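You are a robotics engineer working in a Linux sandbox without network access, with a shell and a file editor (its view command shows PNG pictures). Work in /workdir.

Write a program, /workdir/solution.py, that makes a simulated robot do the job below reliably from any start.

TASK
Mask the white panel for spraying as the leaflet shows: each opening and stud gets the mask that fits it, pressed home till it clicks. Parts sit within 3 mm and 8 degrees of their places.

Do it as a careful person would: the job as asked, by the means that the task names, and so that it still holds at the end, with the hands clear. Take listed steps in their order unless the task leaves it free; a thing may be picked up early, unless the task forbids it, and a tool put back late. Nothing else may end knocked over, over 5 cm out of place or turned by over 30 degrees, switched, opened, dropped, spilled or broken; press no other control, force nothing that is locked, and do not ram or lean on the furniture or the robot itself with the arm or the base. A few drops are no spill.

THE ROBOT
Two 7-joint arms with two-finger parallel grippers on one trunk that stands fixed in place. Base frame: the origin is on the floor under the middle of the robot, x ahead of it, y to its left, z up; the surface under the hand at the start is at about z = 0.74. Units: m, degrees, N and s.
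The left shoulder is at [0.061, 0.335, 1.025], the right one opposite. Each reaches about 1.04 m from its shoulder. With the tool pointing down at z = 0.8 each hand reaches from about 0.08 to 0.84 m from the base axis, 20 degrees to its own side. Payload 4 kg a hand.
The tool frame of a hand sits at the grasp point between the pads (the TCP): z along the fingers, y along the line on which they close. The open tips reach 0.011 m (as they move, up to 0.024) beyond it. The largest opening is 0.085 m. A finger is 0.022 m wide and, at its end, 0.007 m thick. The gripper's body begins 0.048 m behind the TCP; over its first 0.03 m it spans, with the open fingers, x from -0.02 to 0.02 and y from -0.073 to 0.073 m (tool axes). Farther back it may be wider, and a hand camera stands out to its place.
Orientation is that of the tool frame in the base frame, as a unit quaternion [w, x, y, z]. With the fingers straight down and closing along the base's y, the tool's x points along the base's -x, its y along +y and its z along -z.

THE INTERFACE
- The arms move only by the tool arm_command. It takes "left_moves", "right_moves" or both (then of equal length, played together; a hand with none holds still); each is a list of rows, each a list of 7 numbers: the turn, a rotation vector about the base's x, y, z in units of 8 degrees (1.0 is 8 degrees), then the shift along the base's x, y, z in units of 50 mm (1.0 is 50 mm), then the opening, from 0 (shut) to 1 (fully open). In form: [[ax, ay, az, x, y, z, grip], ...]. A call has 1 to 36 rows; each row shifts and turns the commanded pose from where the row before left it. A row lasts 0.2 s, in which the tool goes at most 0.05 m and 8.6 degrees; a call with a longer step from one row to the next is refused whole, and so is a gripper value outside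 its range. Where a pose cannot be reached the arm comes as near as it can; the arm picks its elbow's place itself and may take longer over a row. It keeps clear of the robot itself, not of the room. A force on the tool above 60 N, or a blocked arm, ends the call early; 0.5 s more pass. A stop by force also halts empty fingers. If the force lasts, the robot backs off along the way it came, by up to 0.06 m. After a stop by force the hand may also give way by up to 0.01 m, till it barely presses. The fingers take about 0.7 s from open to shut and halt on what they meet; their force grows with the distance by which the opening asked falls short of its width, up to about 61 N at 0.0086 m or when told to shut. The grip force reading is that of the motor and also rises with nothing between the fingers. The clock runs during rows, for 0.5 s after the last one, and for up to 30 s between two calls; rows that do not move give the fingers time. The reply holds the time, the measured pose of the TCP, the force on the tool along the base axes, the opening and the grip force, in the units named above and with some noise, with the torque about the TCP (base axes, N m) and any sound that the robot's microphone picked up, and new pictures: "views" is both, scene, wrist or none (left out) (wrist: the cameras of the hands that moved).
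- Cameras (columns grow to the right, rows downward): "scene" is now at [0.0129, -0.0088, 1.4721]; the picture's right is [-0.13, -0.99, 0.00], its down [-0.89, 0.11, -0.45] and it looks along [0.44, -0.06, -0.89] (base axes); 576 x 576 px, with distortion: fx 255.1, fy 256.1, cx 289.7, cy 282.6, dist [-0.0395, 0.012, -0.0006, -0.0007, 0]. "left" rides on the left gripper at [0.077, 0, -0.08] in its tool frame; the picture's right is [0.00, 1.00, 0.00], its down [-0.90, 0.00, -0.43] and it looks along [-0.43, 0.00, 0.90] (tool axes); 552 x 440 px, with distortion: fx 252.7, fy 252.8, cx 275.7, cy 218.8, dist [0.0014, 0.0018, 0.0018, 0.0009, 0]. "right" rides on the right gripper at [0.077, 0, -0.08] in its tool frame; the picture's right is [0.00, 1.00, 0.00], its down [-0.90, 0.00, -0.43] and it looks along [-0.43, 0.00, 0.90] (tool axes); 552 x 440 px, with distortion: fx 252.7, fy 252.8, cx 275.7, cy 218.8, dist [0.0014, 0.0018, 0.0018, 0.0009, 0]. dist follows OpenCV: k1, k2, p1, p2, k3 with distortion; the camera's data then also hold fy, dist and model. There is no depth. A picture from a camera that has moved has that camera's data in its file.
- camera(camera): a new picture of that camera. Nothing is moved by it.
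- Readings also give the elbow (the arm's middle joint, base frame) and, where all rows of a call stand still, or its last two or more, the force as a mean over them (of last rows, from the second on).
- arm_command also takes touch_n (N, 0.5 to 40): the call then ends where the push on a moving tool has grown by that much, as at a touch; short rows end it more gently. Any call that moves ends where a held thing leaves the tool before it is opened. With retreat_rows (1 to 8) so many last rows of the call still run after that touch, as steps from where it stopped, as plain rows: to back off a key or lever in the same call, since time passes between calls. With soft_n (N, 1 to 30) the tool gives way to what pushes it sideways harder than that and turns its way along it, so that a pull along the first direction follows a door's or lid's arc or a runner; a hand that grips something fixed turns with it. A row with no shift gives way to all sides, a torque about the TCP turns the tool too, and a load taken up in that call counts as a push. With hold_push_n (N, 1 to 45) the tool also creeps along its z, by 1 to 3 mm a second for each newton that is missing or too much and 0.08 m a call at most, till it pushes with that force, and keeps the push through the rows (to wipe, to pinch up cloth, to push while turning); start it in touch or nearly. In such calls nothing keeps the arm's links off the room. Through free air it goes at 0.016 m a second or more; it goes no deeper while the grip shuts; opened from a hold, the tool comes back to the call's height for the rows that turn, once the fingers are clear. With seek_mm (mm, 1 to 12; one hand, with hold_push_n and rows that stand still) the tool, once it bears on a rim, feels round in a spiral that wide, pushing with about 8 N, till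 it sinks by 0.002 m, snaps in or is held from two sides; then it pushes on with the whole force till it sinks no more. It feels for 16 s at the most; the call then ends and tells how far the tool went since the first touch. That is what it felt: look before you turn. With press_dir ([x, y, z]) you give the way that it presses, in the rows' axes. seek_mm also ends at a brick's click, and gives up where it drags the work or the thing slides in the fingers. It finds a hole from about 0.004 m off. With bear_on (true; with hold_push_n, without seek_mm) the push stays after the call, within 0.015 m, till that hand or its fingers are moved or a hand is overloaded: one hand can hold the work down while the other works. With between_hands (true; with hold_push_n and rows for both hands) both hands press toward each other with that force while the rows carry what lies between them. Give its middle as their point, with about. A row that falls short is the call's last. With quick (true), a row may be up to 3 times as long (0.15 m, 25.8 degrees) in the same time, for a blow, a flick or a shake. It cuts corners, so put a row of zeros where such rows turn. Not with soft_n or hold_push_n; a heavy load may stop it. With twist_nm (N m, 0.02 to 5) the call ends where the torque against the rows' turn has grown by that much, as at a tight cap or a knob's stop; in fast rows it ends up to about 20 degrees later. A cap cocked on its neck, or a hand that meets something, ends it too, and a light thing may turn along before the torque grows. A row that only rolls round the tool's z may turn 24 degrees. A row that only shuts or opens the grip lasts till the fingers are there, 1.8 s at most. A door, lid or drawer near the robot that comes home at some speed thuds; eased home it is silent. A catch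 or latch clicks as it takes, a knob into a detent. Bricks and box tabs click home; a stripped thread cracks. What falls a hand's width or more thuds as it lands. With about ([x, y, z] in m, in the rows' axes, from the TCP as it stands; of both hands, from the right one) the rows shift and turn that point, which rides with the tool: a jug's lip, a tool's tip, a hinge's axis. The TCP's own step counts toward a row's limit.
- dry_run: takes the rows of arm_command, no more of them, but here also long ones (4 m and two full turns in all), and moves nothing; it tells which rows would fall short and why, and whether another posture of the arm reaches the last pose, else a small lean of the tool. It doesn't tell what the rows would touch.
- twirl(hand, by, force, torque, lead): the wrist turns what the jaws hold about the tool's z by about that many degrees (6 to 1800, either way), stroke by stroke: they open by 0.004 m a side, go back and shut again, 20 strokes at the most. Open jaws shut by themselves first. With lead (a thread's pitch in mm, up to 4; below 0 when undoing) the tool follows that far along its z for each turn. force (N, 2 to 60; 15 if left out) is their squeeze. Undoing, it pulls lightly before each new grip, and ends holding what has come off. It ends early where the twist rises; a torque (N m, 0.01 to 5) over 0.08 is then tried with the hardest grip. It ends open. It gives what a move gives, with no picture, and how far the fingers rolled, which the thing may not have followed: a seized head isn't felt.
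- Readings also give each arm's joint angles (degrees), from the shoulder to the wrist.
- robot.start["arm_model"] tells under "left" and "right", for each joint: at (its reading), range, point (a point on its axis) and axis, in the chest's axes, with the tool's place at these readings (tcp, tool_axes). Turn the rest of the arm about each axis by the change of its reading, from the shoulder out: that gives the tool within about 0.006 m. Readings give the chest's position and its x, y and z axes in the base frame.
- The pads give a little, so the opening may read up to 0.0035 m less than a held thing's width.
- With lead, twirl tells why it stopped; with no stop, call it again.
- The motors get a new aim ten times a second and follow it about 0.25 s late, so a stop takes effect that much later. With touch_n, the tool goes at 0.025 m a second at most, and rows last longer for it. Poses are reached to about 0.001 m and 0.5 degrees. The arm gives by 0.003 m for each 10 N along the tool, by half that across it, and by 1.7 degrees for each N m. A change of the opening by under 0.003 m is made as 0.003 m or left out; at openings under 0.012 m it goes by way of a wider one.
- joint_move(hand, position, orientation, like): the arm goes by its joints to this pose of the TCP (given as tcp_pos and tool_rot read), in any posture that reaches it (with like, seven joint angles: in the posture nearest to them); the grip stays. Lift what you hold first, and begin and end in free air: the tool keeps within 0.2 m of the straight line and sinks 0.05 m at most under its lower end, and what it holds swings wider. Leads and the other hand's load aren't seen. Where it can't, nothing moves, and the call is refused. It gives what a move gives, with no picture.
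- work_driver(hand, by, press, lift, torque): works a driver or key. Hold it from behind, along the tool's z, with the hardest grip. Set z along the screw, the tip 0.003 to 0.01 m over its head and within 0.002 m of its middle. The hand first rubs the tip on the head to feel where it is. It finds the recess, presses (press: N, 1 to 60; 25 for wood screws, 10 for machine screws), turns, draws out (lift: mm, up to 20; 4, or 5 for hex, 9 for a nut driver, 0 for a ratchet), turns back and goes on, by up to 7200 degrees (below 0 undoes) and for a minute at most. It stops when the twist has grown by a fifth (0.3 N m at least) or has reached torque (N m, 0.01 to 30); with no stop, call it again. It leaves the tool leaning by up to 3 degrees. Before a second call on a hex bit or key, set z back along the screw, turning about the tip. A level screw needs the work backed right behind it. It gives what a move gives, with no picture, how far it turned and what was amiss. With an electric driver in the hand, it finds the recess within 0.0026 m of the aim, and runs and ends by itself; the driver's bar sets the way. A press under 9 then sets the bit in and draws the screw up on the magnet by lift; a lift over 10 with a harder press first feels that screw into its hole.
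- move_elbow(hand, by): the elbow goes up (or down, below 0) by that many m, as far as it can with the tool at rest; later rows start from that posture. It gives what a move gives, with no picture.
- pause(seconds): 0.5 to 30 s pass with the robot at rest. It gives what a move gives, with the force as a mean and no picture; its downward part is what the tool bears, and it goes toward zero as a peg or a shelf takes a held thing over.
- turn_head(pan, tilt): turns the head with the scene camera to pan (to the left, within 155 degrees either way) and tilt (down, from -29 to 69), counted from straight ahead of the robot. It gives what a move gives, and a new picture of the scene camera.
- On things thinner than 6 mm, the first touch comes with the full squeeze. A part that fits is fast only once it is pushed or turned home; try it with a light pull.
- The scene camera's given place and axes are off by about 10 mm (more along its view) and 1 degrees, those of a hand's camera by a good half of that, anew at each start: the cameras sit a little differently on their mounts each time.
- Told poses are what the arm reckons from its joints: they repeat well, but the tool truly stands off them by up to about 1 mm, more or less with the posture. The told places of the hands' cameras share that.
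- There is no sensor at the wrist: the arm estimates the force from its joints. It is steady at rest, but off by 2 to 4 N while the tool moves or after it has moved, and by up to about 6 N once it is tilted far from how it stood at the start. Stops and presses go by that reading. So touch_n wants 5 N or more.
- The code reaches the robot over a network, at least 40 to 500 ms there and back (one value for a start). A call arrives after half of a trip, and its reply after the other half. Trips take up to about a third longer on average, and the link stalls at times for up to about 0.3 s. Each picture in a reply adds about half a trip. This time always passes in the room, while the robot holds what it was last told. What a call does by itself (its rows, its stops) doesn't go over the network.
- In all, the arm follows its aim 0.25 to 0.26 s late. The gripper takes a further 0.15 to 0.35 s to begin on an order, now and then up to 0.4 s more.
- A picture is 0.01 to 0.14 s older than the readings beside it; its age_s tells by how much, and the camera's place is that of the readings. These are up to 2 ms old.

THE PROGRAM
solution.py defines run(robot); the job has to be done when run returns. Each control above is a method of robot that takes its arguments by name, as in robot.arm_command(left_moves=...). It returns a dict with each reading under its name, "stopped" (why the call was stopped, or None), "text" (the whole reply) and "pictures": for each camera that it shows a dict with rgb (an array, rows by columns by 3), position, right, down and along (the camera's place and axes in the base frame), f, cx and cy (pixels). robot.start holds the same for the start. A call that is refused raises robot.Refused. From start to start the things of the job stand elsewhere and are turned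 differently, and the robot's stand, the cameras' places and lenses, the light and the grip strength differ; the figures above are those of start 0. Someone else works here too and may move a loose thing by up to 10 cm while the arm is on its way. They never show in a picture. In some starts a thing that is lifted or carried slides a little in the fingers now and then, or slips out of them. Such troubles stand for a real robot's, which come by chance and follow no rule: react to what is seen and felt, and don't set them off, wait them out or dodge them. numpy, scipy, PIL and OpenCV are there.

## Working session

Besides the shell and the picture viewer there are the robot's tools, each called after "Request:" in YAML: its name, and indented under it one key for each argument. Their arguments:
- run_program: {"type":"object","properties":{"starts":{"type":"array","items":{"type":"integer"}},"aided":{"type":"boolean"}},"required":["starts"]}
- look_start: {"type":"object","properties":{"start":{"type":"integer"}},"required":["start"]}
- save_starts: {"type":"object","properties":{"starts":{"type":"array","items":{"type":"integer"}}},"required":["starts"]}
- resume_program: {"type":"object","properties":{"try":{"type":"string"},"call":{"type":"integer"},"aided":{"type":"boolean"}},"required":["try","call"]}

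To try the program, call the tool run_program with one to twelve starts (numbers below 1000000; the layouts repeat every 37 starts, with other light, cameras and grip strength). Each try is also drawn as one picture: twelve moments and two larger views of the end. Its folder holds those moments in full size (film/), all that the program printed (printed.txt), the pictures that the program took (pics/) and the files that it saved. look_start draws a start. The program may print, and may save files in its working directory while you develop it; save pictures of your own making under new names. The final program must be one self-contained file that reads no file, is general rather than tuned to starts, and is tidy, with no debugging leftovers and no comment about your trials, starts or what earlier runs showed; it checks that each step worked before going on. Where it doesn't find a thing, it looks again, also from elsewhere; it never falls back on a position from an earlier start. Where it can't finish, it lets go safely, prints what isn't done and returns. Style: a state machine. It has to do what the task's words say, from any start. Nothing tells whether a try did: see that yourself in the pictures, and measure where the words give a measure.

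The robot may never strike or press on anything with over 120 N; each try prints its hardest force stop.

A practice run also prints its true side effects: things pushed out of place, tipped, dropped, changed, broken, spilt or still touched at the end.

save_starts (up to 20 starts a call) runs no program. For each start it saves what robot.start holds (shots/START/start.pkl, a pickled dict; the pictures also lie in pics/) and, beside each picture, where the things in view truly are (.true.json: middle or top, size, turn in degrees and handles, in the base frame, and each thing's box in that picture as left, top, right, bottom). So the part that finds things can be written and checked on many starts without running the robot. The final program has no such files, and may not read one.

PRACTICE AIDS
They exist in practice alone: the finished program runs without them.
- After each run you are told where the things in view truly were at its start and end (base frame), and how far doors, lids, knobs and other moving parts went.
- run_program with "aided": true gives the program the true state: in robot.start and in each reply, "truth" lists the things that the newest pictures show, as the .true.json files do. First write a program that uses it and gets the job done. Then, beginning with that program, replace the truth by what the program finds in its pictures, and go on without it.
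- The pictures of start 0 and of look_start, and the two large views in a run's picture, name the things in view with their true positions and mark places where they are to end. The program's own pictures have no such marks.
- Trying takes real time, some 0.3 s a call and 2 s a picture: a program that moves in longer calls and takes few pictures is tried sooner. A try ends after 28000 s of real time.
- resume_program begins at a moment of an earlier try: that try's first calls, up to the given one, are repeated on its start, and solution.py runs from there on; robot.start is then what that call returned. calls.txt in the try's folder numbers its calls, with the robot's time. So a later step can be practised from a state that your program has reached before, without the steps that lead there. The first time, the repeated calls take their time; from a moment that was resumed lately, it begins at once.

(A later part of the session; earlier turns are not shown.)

View /workdir/runs/054_start385/fits0.png

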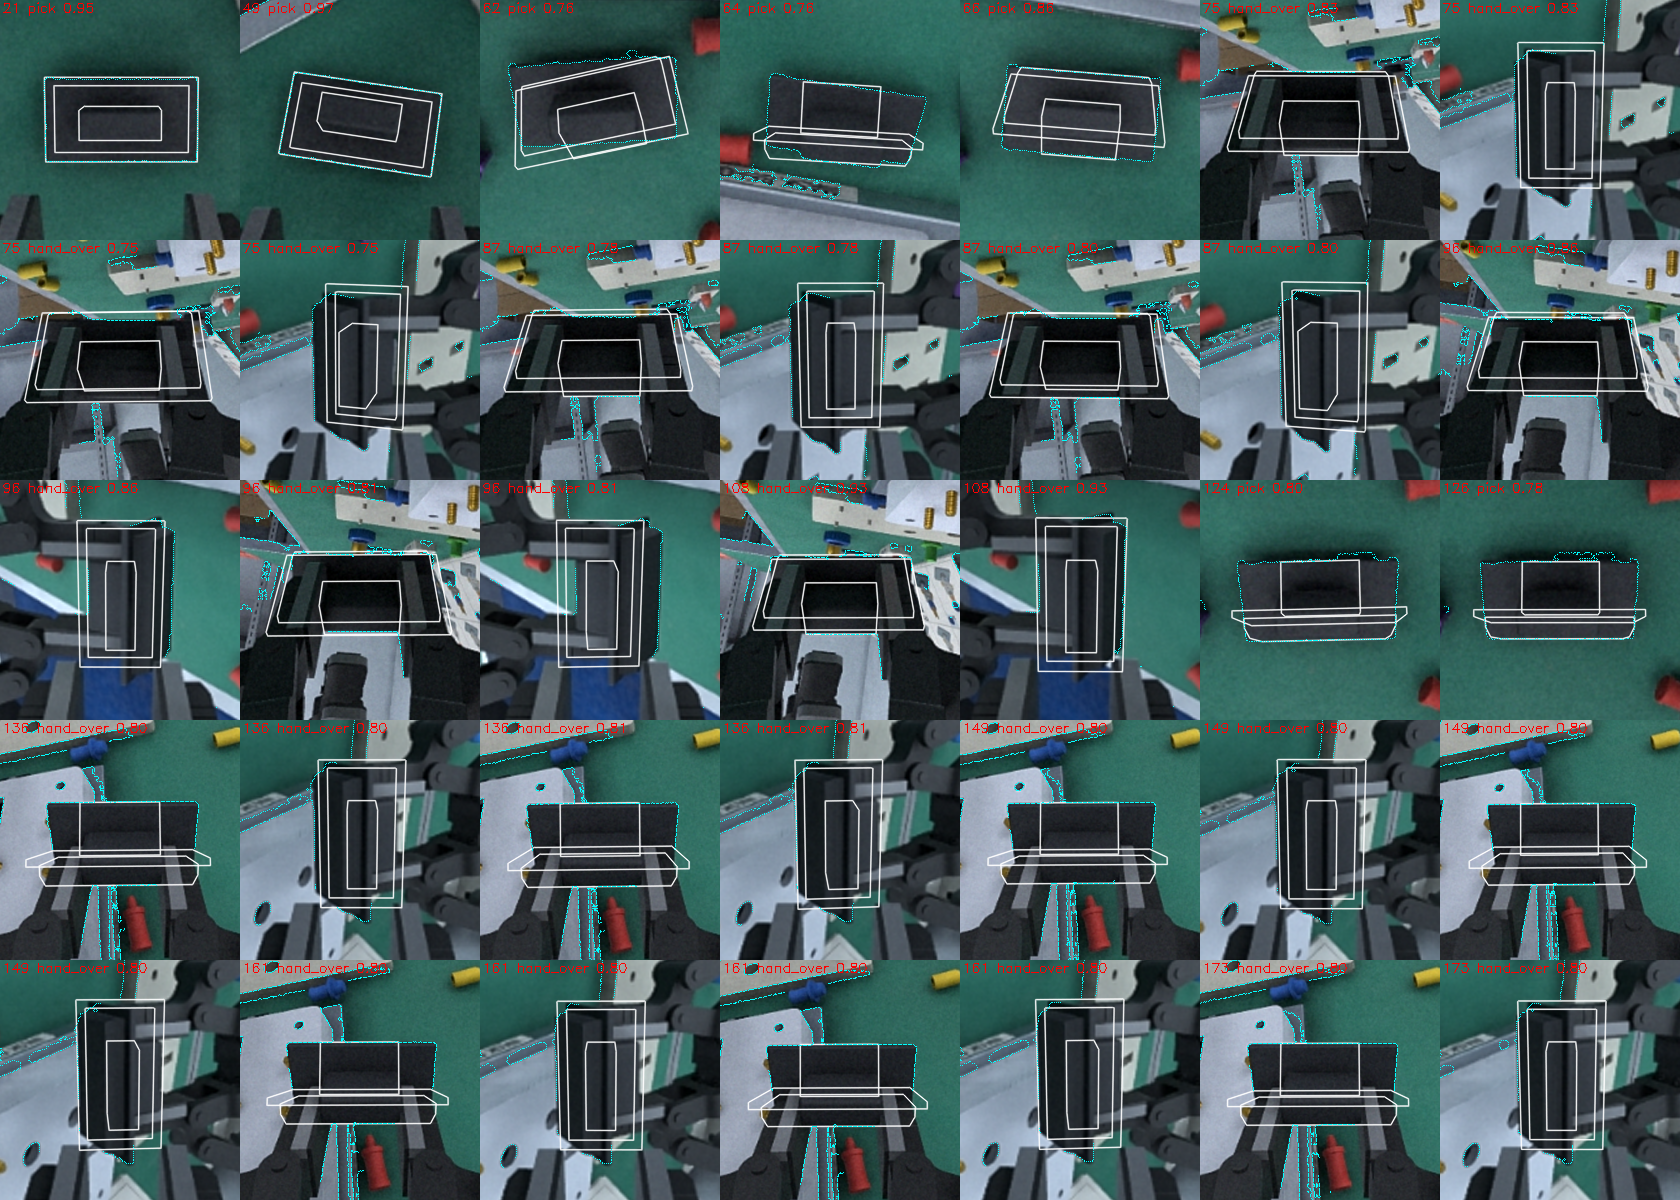

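```bash
cd /workdir; cat src/e_masks.py src/i_plan.py
```

```text
# ---------------------------------------------------------------- the masks

class Kind:
    """A sort of mask, made of convex pieces that are given as sections (z, radius) or (z, half x, half y) in mm.

    Its z axis runs from the nose to the handle, with z = 0 where it comes to rest on the panel.
    """

    def __init__(self, name, colour, pieces, places, oval=(1, 1)):
        self.name, self.colour = name, colour
        self.round = len(pieces[0][0]) == 2
        self.sections = [np.array([(s[0], s[1], s[-1]) for s in piece]) * MM for piece in pieces]
        self.foot, self.top = self.sections[0][0, 0], self.sections[-1][-1, 0]
        self.middle = Z * (self.foot + self.top) / 2
        self.places = [pose(turn(Z, 90), (x * MM, y * MM, 0)) for x, y in places]
        a = np.linspace(0, 2 * np.pi, 24, endpoint=False)
        circle = np.column_stack([np.cos(a), np.sin(a)])
        square = circle / abs(circle).max(1, keepdims=True)
        self.pieces = [self.rings(piece, circle * oval if self.round else square[3::6]) for piece in self.sections]
        levels = np.vstack([np.linspace(a, b, 2 + int((b[0] - a[0]) / (3 * MM)))
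                            for piece in self.sections for a, b in zip(piece, piece[1:])])
        self.outline = self.rings(levels, circle[::2] if self.round else square)
        self.radius = float(np.linalg.norm(self.outline - self.middle, axis=1).max())
        self.facets = ConvexHull(self.outline - self.middle).equations
        self.boxes = np.array([(piece.min(0), piece.max(0)) for piece in self.pieces])
        self.twists = (0,) if self.round else (0, 90)
        self.rolls = [pose(turn(Z, roll)) for roll in range(0, 360, 15 if self.round else 180)]

    @staticmethod
    def rings(sections, shape):
        return np.vstack([np.column_stack([shape * (hx, hy), np.full(len(shape), z)]) for z, hx, hy in sections])

    def laid_flat(self, R):
        """The orientation in which the mask comes to lie when it is let go at R on level ground."""
        for _ in range(2):
            under = self.facets[np.argmax(self.facets[:, :3] @ -R[2] / -self.facets[:, 3]), :3]
            R = swing(R @ under, -Z) @ R
        return R

    def squared(self, T, across):
        """The same pose; a round mask is rolled until its y axis is as near as can be to a direction."""
        x = np.cross(across, T[:3, 2])
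        return pose(axes(T[:3, 2], x), T[:3, 3]) if self.round and norm(x) > 0.05 else T


def plug(nose, flange, handle):
    return (((-9, nose - 1.7), (-4.6, nose - 0.3), (0, nose)), ((0, flange), (3, flange)),
            ((3, handle), (21, handle)), ((21, handle + 0.5), (24, handle + 0.5)))


def cover(x, y, handle):
    return (((-7.3, x - 1.9, y - 1.5), (-3.7, x - 0.2, y - 0.2), (0, x, y)),
            ((0, x + 3.5, y + 3.5), (2.5, x + 3.5, y + 3.5)), ((2.5, handle, 5.6), (22.7, handle, 5.6)))


STUDS, CAP_SHAPE = ((-8, -38), (-46, -24), (-46, -58)), (((0, 6.45), (20.3, 6.45), (23.7, 4.7)),)
KINDS = (Kind('window mask', 'black', cover(28, 14, 15.3), [(36, 30)]),
         Kind('slot mask', 'purple', cover(12, 4.4, 11), [(0, 82), (0, -82)]),
         Kind('large plug', 'green', plug(12, 15.5, 8.2), [(36, -44)]),
         Kind('medium plug', 'blue', plug(7.1, 10.6, 6.2), [(-30, 12), (-36, 52)]),
         Kind('cap', 'yellow', CAP_SHAPE, STUDS),
         Kind('small plug', 'red', plug(3.7, 7.2, 6.1), [(48, 94), (48, -94), (-48, 94), (-48, -94)]))
WINDOW, CAP = KINDS[0], KINDS[4]
STUD = Kind('stud', 'yellow', (((0, 3), (13.5, 3)),), STUDS)


def carrying_grip(kind):
    """The opening to ask for; a cap is hollow rubber and gets half the squeeze."""
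    return 6 * MM if kind is CAP else 0.0


def as_held(kind, opening):
    """The shape between the fingers, in which a cap turns oval."""
    if kind is not CAP:
        return kind
    flat = min(1, (opening + 0.3 * MM) / (2 * CAP.sections[0][0, 1]))
    return Kind(CAP.name, CAP.colour, CAP_SHAPE, STUDS, (1.6 - 0.6 * flat, flat))


class Mask:
    """One mask with its pose: in the base frame, or in the tool frame while a hand holds it."""

    def __init__(self, kind, T, score=1.0):
        self.kind, self.pose, self.score = kind, T, score
        self.flat, self.hollow = False, 0.0

    @property
    def middle(self):
        return carry(self.pose, self.kind.middle)

    @property
    def axis(self):
        return self.pose[:3, 2]

    def turn_over(self):
        self.pose = self.pose @ pose(turn(Y, 180), 2 * self.kind.middle)
        self.hollow = -self.hollow


# ---------------------------------------------------------------- planning: grips, seatings, meetings, viewpoints

STANDOFF = 65 * MM
HOVER = 42 * MM
STEEPEST_SEATING = 36
ACROSS_THE_CHEST = 0.38
MEETING_COST, SETTING_DOWN_COST = 1.0, 8.0
# The gap between a pad and the mask, the gap between a finger and other things (both in mm), and their cost.
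MARGINS = ((4, 3, 0), (2.5, 2, 0.8), (1.5, 1, 2.5))

Pick = namedtuple('Pick', 'cost hand mask grip tool opening')
Seating = namedtuple('Seating', 'cost index place')
Meeting = namedtuple('Meeting', 'cost place grip tool')


class Grip:
    """A way to hold a mask: the tool's pose in the mask's frame, the width held, and the width to be passed.

    With sink, the tool goes that much deeper than this pose, into a pocket.
    """

    def __init__(self, tool, width, passage, cost, sink=0.0):
        self.tool, self.width, self.passage, self.cost, self.sink = tool, width, passage, cost, sink


def extremes(local, margin):
    """The outermost points between the pads, grown by a margin; points are given from the middle of the tips."""
    between = (abs(local[..., 0]) < PAD_HALF_WIDTH + margin) & (local[..., 2] < margin)
    return np.where(between, local[..., 1], 1).min(-1), np.where(between, local[..., 1], -1).max(-1)


def axial_grip(kind, R, level, offset, depth, cost):
    """The grip in which a level of the mask's axis lies offset from the pads' middle and depth behind their tips."""
    local = (kind.outline - Z * level * MM) @ R + np.array([offset, 0, -depth]) * MM
    width, passage = (2 * extremes(local, margin)[1] for margin in (0, 3 * MM))
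    return Grip(pose(R, Z * level * MM - R @ (offset * MM, 0, tip_depth(width) - depth * MM)), width, passage, cost)


@lru_cache(None)
def handle_grips(kind):
    """Grips from above the handle, with which a mask can be pressed home."""
    grips = []
    for twist, pitch, lowest in itertools.product(kind.twists, range(-30, 31, 10), (6.5, 9, 11.5, 14)):
        depth = (18 - lowest - 11 * abs(np.sin(np.radians(pitch)))) / np.cos(np.radians(pitch))
        cost = (pitch / 22) ** 2 + ((lowest - (10 if kind is CAP else 6.5)) / 7) ** 2 + twist / 200
        if depth > 0:
            grips.append(axial_grip(kind, turn(Z, twist) @ turn(Y, pitch) @ FINGERS_DOWN, 18, 0, depth, cost))
    return grips


@lru_cache(None)
def foot_grips(kind):
    """Grips across the flange, or a cap's open end, that leave the handle to the other hand."""
    grips = []
    for twist, pitch, (depth, cost) in itertools.product(kind.twists, range(-180, 180, 10),
                                                         ((7.5, 0), (4.5, 0.2), (2.8, 1.2))):
        R = turn(Z, twist) @ turn(Y, pitch) @ FINGERS_DOWN
        if abs(pitch) >= 60:
            offset = 6.5 * np.sign(pitch) * (abs(pitch) < 170)
            grips.append(axial_grip(kind, R, 3.5 if kind is CAP else 1.5, offset, depth, cost))
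    return grips


def pinches(mask):
    """Grips from above at any angle to the mask.

    The good ones meet it at two opposite spots well inside the pads; with the others the closing fingers turn it.
    """
    kind, grips = mask.kind, []
    tips = level_grid(np.arange(-10, 11, 2.5) * MM, [0], 0) + Z * np.arange(-10, 6, 1.5)[:, None] * MM
    tips = tips.reshape(-1, 3)
    around_middle = (abs(tips[:, 0]) < 6 * MM) & (tips[:, 2] > 1.5 * MM)
    for yaw, pitch, roll in itertools.product(range(0, 180, 10), range(-36, 37, 12), (0, -10, 10)):
        R = mask.pose[:3, :3].T @ turn(Z, yaw) @ FINGERS_DOWN @ turn(Y, pitch) @ turn(X, roll)
        local = (kind.outline - kind.middle) @ R - tips[:, None]
        (low, high), (outer_low, outer_high), passed = (extremes(local, margin * MM) for margin in (-1.5, 1.5, 3))
        inside_pads = (low - outer_low < MM) & (outer_high - high < MM) & (high - low > 8 * MM)
        for i in np.nonzero(inside_pads | around_middle)[0]:
            width, centre = high[i] - low[i], (high[i] + low[i]) / 2
            cost = 5 + abs(tips[i, 0]) / (4 * MM) + width / 0.01 if around_middle[i] else np.inf
            if inside_pads[i]:
                inside = local[i, (abs(local[i, :, 0]) < PAD_HALF_WIDTH) & (local[i, :, 2] < 0)]
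                a, b = (inside[abs(inside[:, 1] - side[i]) < 0.6 * MM][:, ::2] for side in (low, high))
                skew = np.linalg.norm(a[:, None] - b, axis=-1).min() / width
                if skew < 0.36:
                    bite = min(-a[:, 1].min(), -b[:, 1].min())
                    depth = min(-inside[half * (inside[:, 1] - centre) >= 0, 2].min() for half in (1, -1))
                    cost = 7 * skew + 2 * max(0, 1 - bite / (4 * MM)) + 8 * max(0, 1 - depth / (8 * MM))
                    cost += abs(tips[i, 0]) / (12 * MM) + width / 0.04
            if np.isfinite(cost):
                passage = 2 * max(passed[1][i] - centre, centre - passed[0][i])
                tool = pose(R, kind.middle + R @ (tips[i] + (0, centre, -tip_depth(width))))
                grips += [Grip(tool @ pose(turn(Z, half)), width, passage, cost) for half in (0, 180)]
    return grips


def scoops(mask, bench):
    """Grips from flange to top on a mask that lies sunk in the trough.

    Near one of its ends only one finger fits in. The hand is then rolled, so that this one backs the handle or
    levers it up by the nose, while the other comes along the rim.
    """
    width, sink, rim = mask.kind.top, 12 * MM, np.append(TROUGH.mean(0)[:2], TROUGH[1, 2])
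    x, y, z = carry(inverse(bench.foot) @ mask.pose, Z * width / 2) - rim
    if z > 0 or not bench.in_trough(mask.middle):
        return []
    roll, y = (14 * np.sign(y), y) if abs(y) > 4.5 * MM else (0, y / 2)
    tips = pose(turn(X, roll) @ FINGERS_DOWN, rim + (x / 4, y, -4.5 * MM))
    tool = inverse(mask.pose) @ bench.foot @ backed(tips, tip_depth(width) + sink)
    return [Grip(tool @ pose(turn(Z, half)), width, width + 2 * MM, 2, sink) for half in (0, 180)]


def sighting_pose(target, direction, distance, side, aim=6):
    """The tool pose whose camera sees the target from a direction, with the camera on one side of the hand."""
    R = axes(-unit(direction), side) @ turn(Y, aim)
    return pose(R, target + distance * unit(direction) - R @ CAMERA_SEAT)


def first_good(options, good):
    """The cheapest of the options that passes a costly test; each begins with its cost."""
    finite = sorted((option for option in options if np.isfinite(option[0])), key=lambda option: option[0])
    return next(filter(good, finite), None)


def clears(relief, T, opening, margin, backs=(0,)):
    """Whether a hand keeps margin mm from the relief, at T and drawn back from there by so many mm."""
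    fingers, body = hand_skin(opening)
    return all(relief.room(carry(backed(T, back * MM), fingers), margin) > 1.2 * MM
               and relief.room(carry(backed(T, back * MM), body), margin + 4) > 3 * MM for back in backs)


class Planner:
    """Chooses poses for one kind of mask, with the bench as it stands."""

    def __init__(self, rig, kind):
        self.rig, self.bench, self.kind = rig, rig.bench, kind
        self.seatings, self.sequels = {}, {}

    def seating(self, hand, held):
        """The best free place for a mask that sits at this pose in the hand."""
        tool = inverse(held)
        fingers = carry(tool, hand_skin(0.012)[0])
        if angle(tool[:3, 2], -Z) > STEEPEST_SEATING or not 3.5 * MM < fingers[:, 2].min() < 18 * MM:
            return None
        width = np.ptp(carry(held, self.kind.pieces[-1])[:, 1])
        options = []
        for index, roll in itertools.product(self.bench.free_places(self.kind), self.kind.rolls):
            place = self.bench.place(self.kind, index) @ roll
            T = place @ tool
            awkward = angle(T[:3, 0] * (1, 1, 0), turn(Z, 35 * hand.side) @ -X) / 120
            options.append(Seating(hand.strain(T) + hand.strain(shifted(T, 0.055 * Z)) + awkward, index, place))
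        return first_good(options, lambda way: clears(self.bench.relief(), way.place @ tool, width + RELEASE, 2))

    def seating_with(self, hand, grip):
        if (hand, grip) not in self.seatings:
            self.seatings[hand, grip] = self.seating(hand, inverse(grip.tool))
        return self.seatings[hand, grip]

    @staticmethod
    def fit_together(relative, width, grip, least=2.2 * MM):
        """Whether a taker at this pose in the giver's frame can come, and the giver can go, without their touching."""
        wide = grip.passage + RELEASE
        for giver_back, giver_opening, taker_back, taker_opening in (
                (0, width, 0, grip.width), (0, width, 0, wide), (0, width + RELEASE, 0, grip.width),
                (0, width, 0.02, wide), (0.015, width + RELEASE, 0, grip.width)):
            T, boxes = shifted(backed(relative, taker_back), Z * giver_back), hand_boxes(giver_opening)
            fingers, body = hand_skin(taker_opening)
            if box_distance(carry(T, fingers), boxes) < least or box_distance(carry(T, body), boxes) < 3 * least:
                return False
        return True

    def meeting(self, giver, held, width):
        """Where the other hand best takes a mask over by its handle."""
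        kind, taker = self.kind, self.rig.other(giver)
        if angle(held[:3, 2], -Z) < 55 or abs(held[1, 2]) > 0.3:
            return None
        options = [(grip.cost + self.seating_with(taker, grip).cost, grip, roll @ grip.tool)
                   for grip in handle_grips(kind) if self.seating_with(taker, grip)
                   for roll in kind.rolls[::6 if kind.round else 1]]
        best = None
        for cost, grip, tool in sorted(options, key=lambda option: option[0]):
            if best and best.cost < cost + 0.3:
                break
            if self.fit_together(held @ tool, width, grip):
                found = self.meeting_place(giver, inverse(held), tool)
                if found and (best is None or cost + found[0] < best.cost):
                    best = Meeting(cost + found[0], found[1], grip, tool)
        return best

    def meeting_place(self, giver, giving, taking):
        """A pose for the mask, low over the bench, at which both hands can hold it."""
        taker = self.rig.other(giver)
        between = unit(giving[:3, 2] - taking[:3, 2])
        down = giving[:3, 2] + taking[:3, 2] - 0.05 * giving[:3, 0]
        own = axes(between, down)
        options = []
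        for yaw, lean, height in itertools.product((0, -25, 25), (0, -25, 25), (0.1, 0.14, 0.19)):
            R = turn(Z, yaw) @ turn(Y, lean) @ axes(-giver.side * Y, -Z) @ own.T
            place = pose(R, self.bench.point(-0.1, 0, height))
            strain = giver.strain(place @ giving) + taker.strain(place @ taking)
            options.append((strain + (abs(yaw) + abs(lean)) / 100 + (height - 0.1) * 8, place))
        skin = np.vstack(hand_skin(0.04))[::3]

        def clear(option):
            return all(self.bench.headroom(carry(option[1] @ T, skin)) > 0
                       and np.isfinite(hand.strain(backed(option[1] @ T, STANDOFF)))
                       for hand, T in ((giver, giving), (taker, taking)))

        return first_good(options, clear)

    def sequel(self, hand, grip):
        """The cost of getting a mask to its place once it is held like this."""
        if (hand, grip) not in self.sequels:
            if grip in handle_grips(self.kind):
                way, extra = self.seating_with(hand, grip), 0
            else:
                way, extra = self.meeting(hand, inverse(grip.tool), grip.width), MEETING_COST
            self.sequels[hand, grip] = way.cost + extra if way else SETTING_DOWN_COST
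        return self.sequels[hand, grip]

    def opening_for(self, mask, grip, tool):
        """The widest opening with which the fingers fit in around a mask, after its cost."""
        relief = self.bench.relief([mask])
        swept = level_grid(np.linspace(-9, 9, 5) * MM, np.linspace(-0.5, 0.5, 9) * grip.width, tip_depth(grip.width))
        if relief.room(carry(tool, swept), 0) > 0 and clears(relief, tool, grip.width, 0):
            for beside, margin, cost in MARGINS:
                opening = grip.passage + 2 * beside * MM
                if opening <= FULL_OPENING and clears(relief, tool, opening, margin, (0, 12, 30, 65)):
                    return cost, opening
        return np.inf, None

    def pick(self, masks, failures, only_to_move=False):
        """The cheapest way to take up one of the masks, for its place or only to move it elsewhere."""
        best = Pick(SETTING_DOWN_COST + 12 * only_to_move, *[None] * 5)
        for mask in masks:
            for cost, hand, grip, tool in self.reachable(mask, failures, only_to_move):
                if cost >= best.cost:
                    break
                if cost + self.sequels.get((hand, grip), 0) < best.cost:
                    tightness, opening = self.opening_for(mask, grip, tool)
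                    cost += tightness
                    if cost < best.cost:
                        cost += hand.strain(tool) + hand.strain(backed(tool, STANDOFF))
                    if cost < best.cost and not only_to_move:
                        cost += self.sequel(hand, grip)
                    if cost < best.cost:
                        best = Pick(cost, hand, mask, grip, tool, opening)
        return best if best.hand else None

    def reachable(self, mask, failures, only_to_move):
        """Grips on a mask that are worth a closer look, the cheapest first; those like failed ones cost more."""
        kind = mask.kind
        if only_to_move:
            grips, frames = pinches(mask) + scoops(mask, self.bench), mask.pose[None]
        else:
            grips = handle_grips(kind) + foot_grips(kind)
            frames = kind.squared(mask.pose, np.cross(Z, mask.axis)) @ np.array(kind.rolls)
        tools = frames[:, None] @ np.array([grip.tool for grip in grips]).reshape(-1, 4, 4)
        leans = np.degrees(np.arccos(np.clip(-tools[..., 2, 2], -1, 1)))
        costs = np.array([grip.cost for grip in grips]) + (leans / 30) ** 2 + 3 * abs(tools[..., 2, 1])
        corners = np.array([finger_corners(grip.passage + 3 * MM) for grip in grips]).reshape(-1, 16, 3)
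        corners = corners @ tools[..., :3, :3].swapaxes(-1, -2) + tools[..., None, :3, 3]
        free = (leans < 47) & (corners[..., 2] > self.bench.relief([mask]).at(corners)).all(-1)
        options = []
        for hand in self.rig.hands:
            stretch = np.linalg.norm(tools[..., :3, 3] - WRIST_TO_TCP * tools[..., :3, 2] - hand.shoulder, axis=-1)
            total = costs + max(0, -hand.side * mask.middle[1] - 0.05) / 0.08
            for failed in failures:
                if failed.hand is hand and norm(failed.mask.middle - mask.middle) < 0.02:
                    total = total + 2 * (np.einsum('...ij,ij', tools[..., :3, :3], failed.tool[:3, :3]) > 2.85)
            within = free & (stretch < LONGEST_REACH) & (hand.side * mask.middle[1] > -0.22)
            options += [(total[i, j], hand, grips[j], tools[i, j]) for i, j in np.argwhere(within)]
        return sorted(options, key=lambda option: option[0])

    def backdrop(self, eye, target):
        """How much things of the mask's own colour stand behind it, as seen from the eye."""
        half = (self.kind.boxes[..., :2].max() + 4 * MM) / norm(target - eye)
        return sum(max(0, 1 - np.radians(angle(thing.middle - eye, target - eye))
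                       / (half + thing.kind.radius / norm(thing.middle - eye)))
                   for thing in self.bench.things() if thing.kind.colour == self.kind.colour)

    def watching_pose(self, seater, tool, target, earlier):
        """Where the other hand's camera sees a mask that hovers at the target, unlike from the earlier eyes."""
        hand = self.rig.other(seater)
        options = []
        stands = itertools.product(range(-15, 121, 15), (22, 30, 38, 48), (0.17, 0.21, 0.26))
        for azimuth, elevation, distance in stands:
            direction = turn(Z, -azimuth * hand.side) @ turn(Y, elevation) @ -X
            askew = abs(min(angle(direction * (1, 1, 0), sign * tool[:3, 1]) for sign in (1, -1)) - 25)
            askew += 4 * max(0, askew - 25) * (self.kind is not CAP or direction @ tool[:3, 0] > 0)
            cost = abs(elevation - 26) / 15 + (distance - 0.17) / 0.06 + askew / 40
            cost += 5 * self.backdrop(target + distance * direction, target)
            cost += 3 * sum(angle(direction, eye - target) < 20 for eye in earlier)
            for roll in (0, -45, 45, -90, 90):
                T = sighting_pose(target, direction, distance, turn(direction, roll) @ Z)
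                across = max(0, -hand.side * hand.stretch(T)[1] - ACROSS_THE_CHEST) / 0.05
                options.append((cost + abs(roll) / 150 + across + hand.strain(T), T, direction))
        skin, boxes = hand.skin(), hand_boxes(seater.opening)

        def good(option):
            _, T, direction = option
            return (self.bench.headroom(carry(T, skin)) > 0
                    and all(self.rig.apart(hand, T, seater, shifted(tool, -Z * drop)) > 0.035 for drop in (0, 0.05))
                    and np.isinf(first_hit(carry(inverse(tool), target), (direction @ tool[:3, :3])[None], boxes)[0]))

        best = first_good(options, good)


def survey_pose(bench, hand, target, eye, yaw):
    """The easiest pose from which a hand's camera looks at the target about as from the eye."""
    back, skin = unit((hand.shoulder - target) * (1, 1, 0)), hand.skin()
    options = []
    for pull, twist, aim in itertools.product((0, 0.04, 0.08, 0.12, 0.17, 0.23), (0, 15, -15, 30, -30), (6, 17, -6)):
        side = turn(Z, (yaw + twist) * hand.side) @ -X
        T = sighting_pose(target, eye + pull * back - target, norm(eye - target), side, aim)
        options.append((hand.strain(T) + pull / 0.05 + abs(twist) / 30 + abs(aim - 6) / 19, T))
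    best = first_good(options, lambda option: bench.headroom(carry(option[1], skin)) > 0)
    return best[1] if best else hand.park


def resting_place(bench, hand):
    """The tool pose for laying the held mask on a bare spot of the table that both hands reach."""
    relief, held = bench.relief(), hand.load.pose
    spots = carry(bench.foot, level_grid(np.arange(-0.16, -0.1, 0.01), np.arange(-0.2, 0.21, 0.01), 0))
    spots = spots.reshape(-1, 3)
    crowding = sum(relief.at(spots, widen) > TABLE_Z + MM for widen in (22, 30, 40))
    costs = 2 * crowding + np.linalg.norm(spots - bench.point(-0.125, 0), axis=1) * 4 + abs(spots[:, 1]) * 4
    fingers, outline = hand_skin(hand.opening)[0], carry(held, hand.load.kind.outline)
    options = []
    for pitch, yaw in itertools.product(range(-45, 46, 5), range(0, 360, 30)):
        R = turn(Z, yaw) @ FINGERS_DOWN @ turn(Y, pitch)
        axis = R @ held[:3, 2]
        lowest = (outline @ R[2]).min()
        fall = max(0, lowest - (fingers @ R[2]).min() + 1.5 * MM)
        cost = 4 * abs(axis[2]) + abs(pitch) / 60 + fall / (3 * MM) + 0.5 * abs(axis[1])
        for i in np.argsort(costs)[:12:3]:
            T = pose(R, spots[i] - (R @ hand.load.middle) * (1, 1, 0) + Z * (fall - lowest))
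            options.append((cost + costs[i] + hand.strain(T), T))
    best = first_good(options, lambda option: clears(relief, shifted(option[1], MM * Z), hand.opening + RELEASE, 3))


def pressing_pose(rig, mask, index):
    """A hand, and the pose in which its shut finger tips bear on the top of a mask that is home."""
    top, relief = carry(rig.bench.place(mask.kind, index), Z * mask.kind.top), rig.bench.relief([mask])
    options = []
    for hand, yaw, pitch in itertools.product(rig.hands, range(0, 360, 15), range(-30, 31, 10)):
        R = turn(Z, yaw) @ FINGERS_DOWN @ turn(Y, pitch)
        T = pose(R, top - R @ (np.sign(pitch) * PAD_HALF_WIDTH, 0, tip_depth(0)))
        options.append((hand.strain(T) + hand.strain(shifted(T, 30 * MM * Z)) + (pitch / 15) ** 2, hand, T))
    best = first_good(options, lambda option: clears(relief, shifted(option[2], 2 * MM * Z), 0, 2))
    if best is None:
        raise Setback('the %s is out of reach' % mask.kind.name)
    return best[1:]
```

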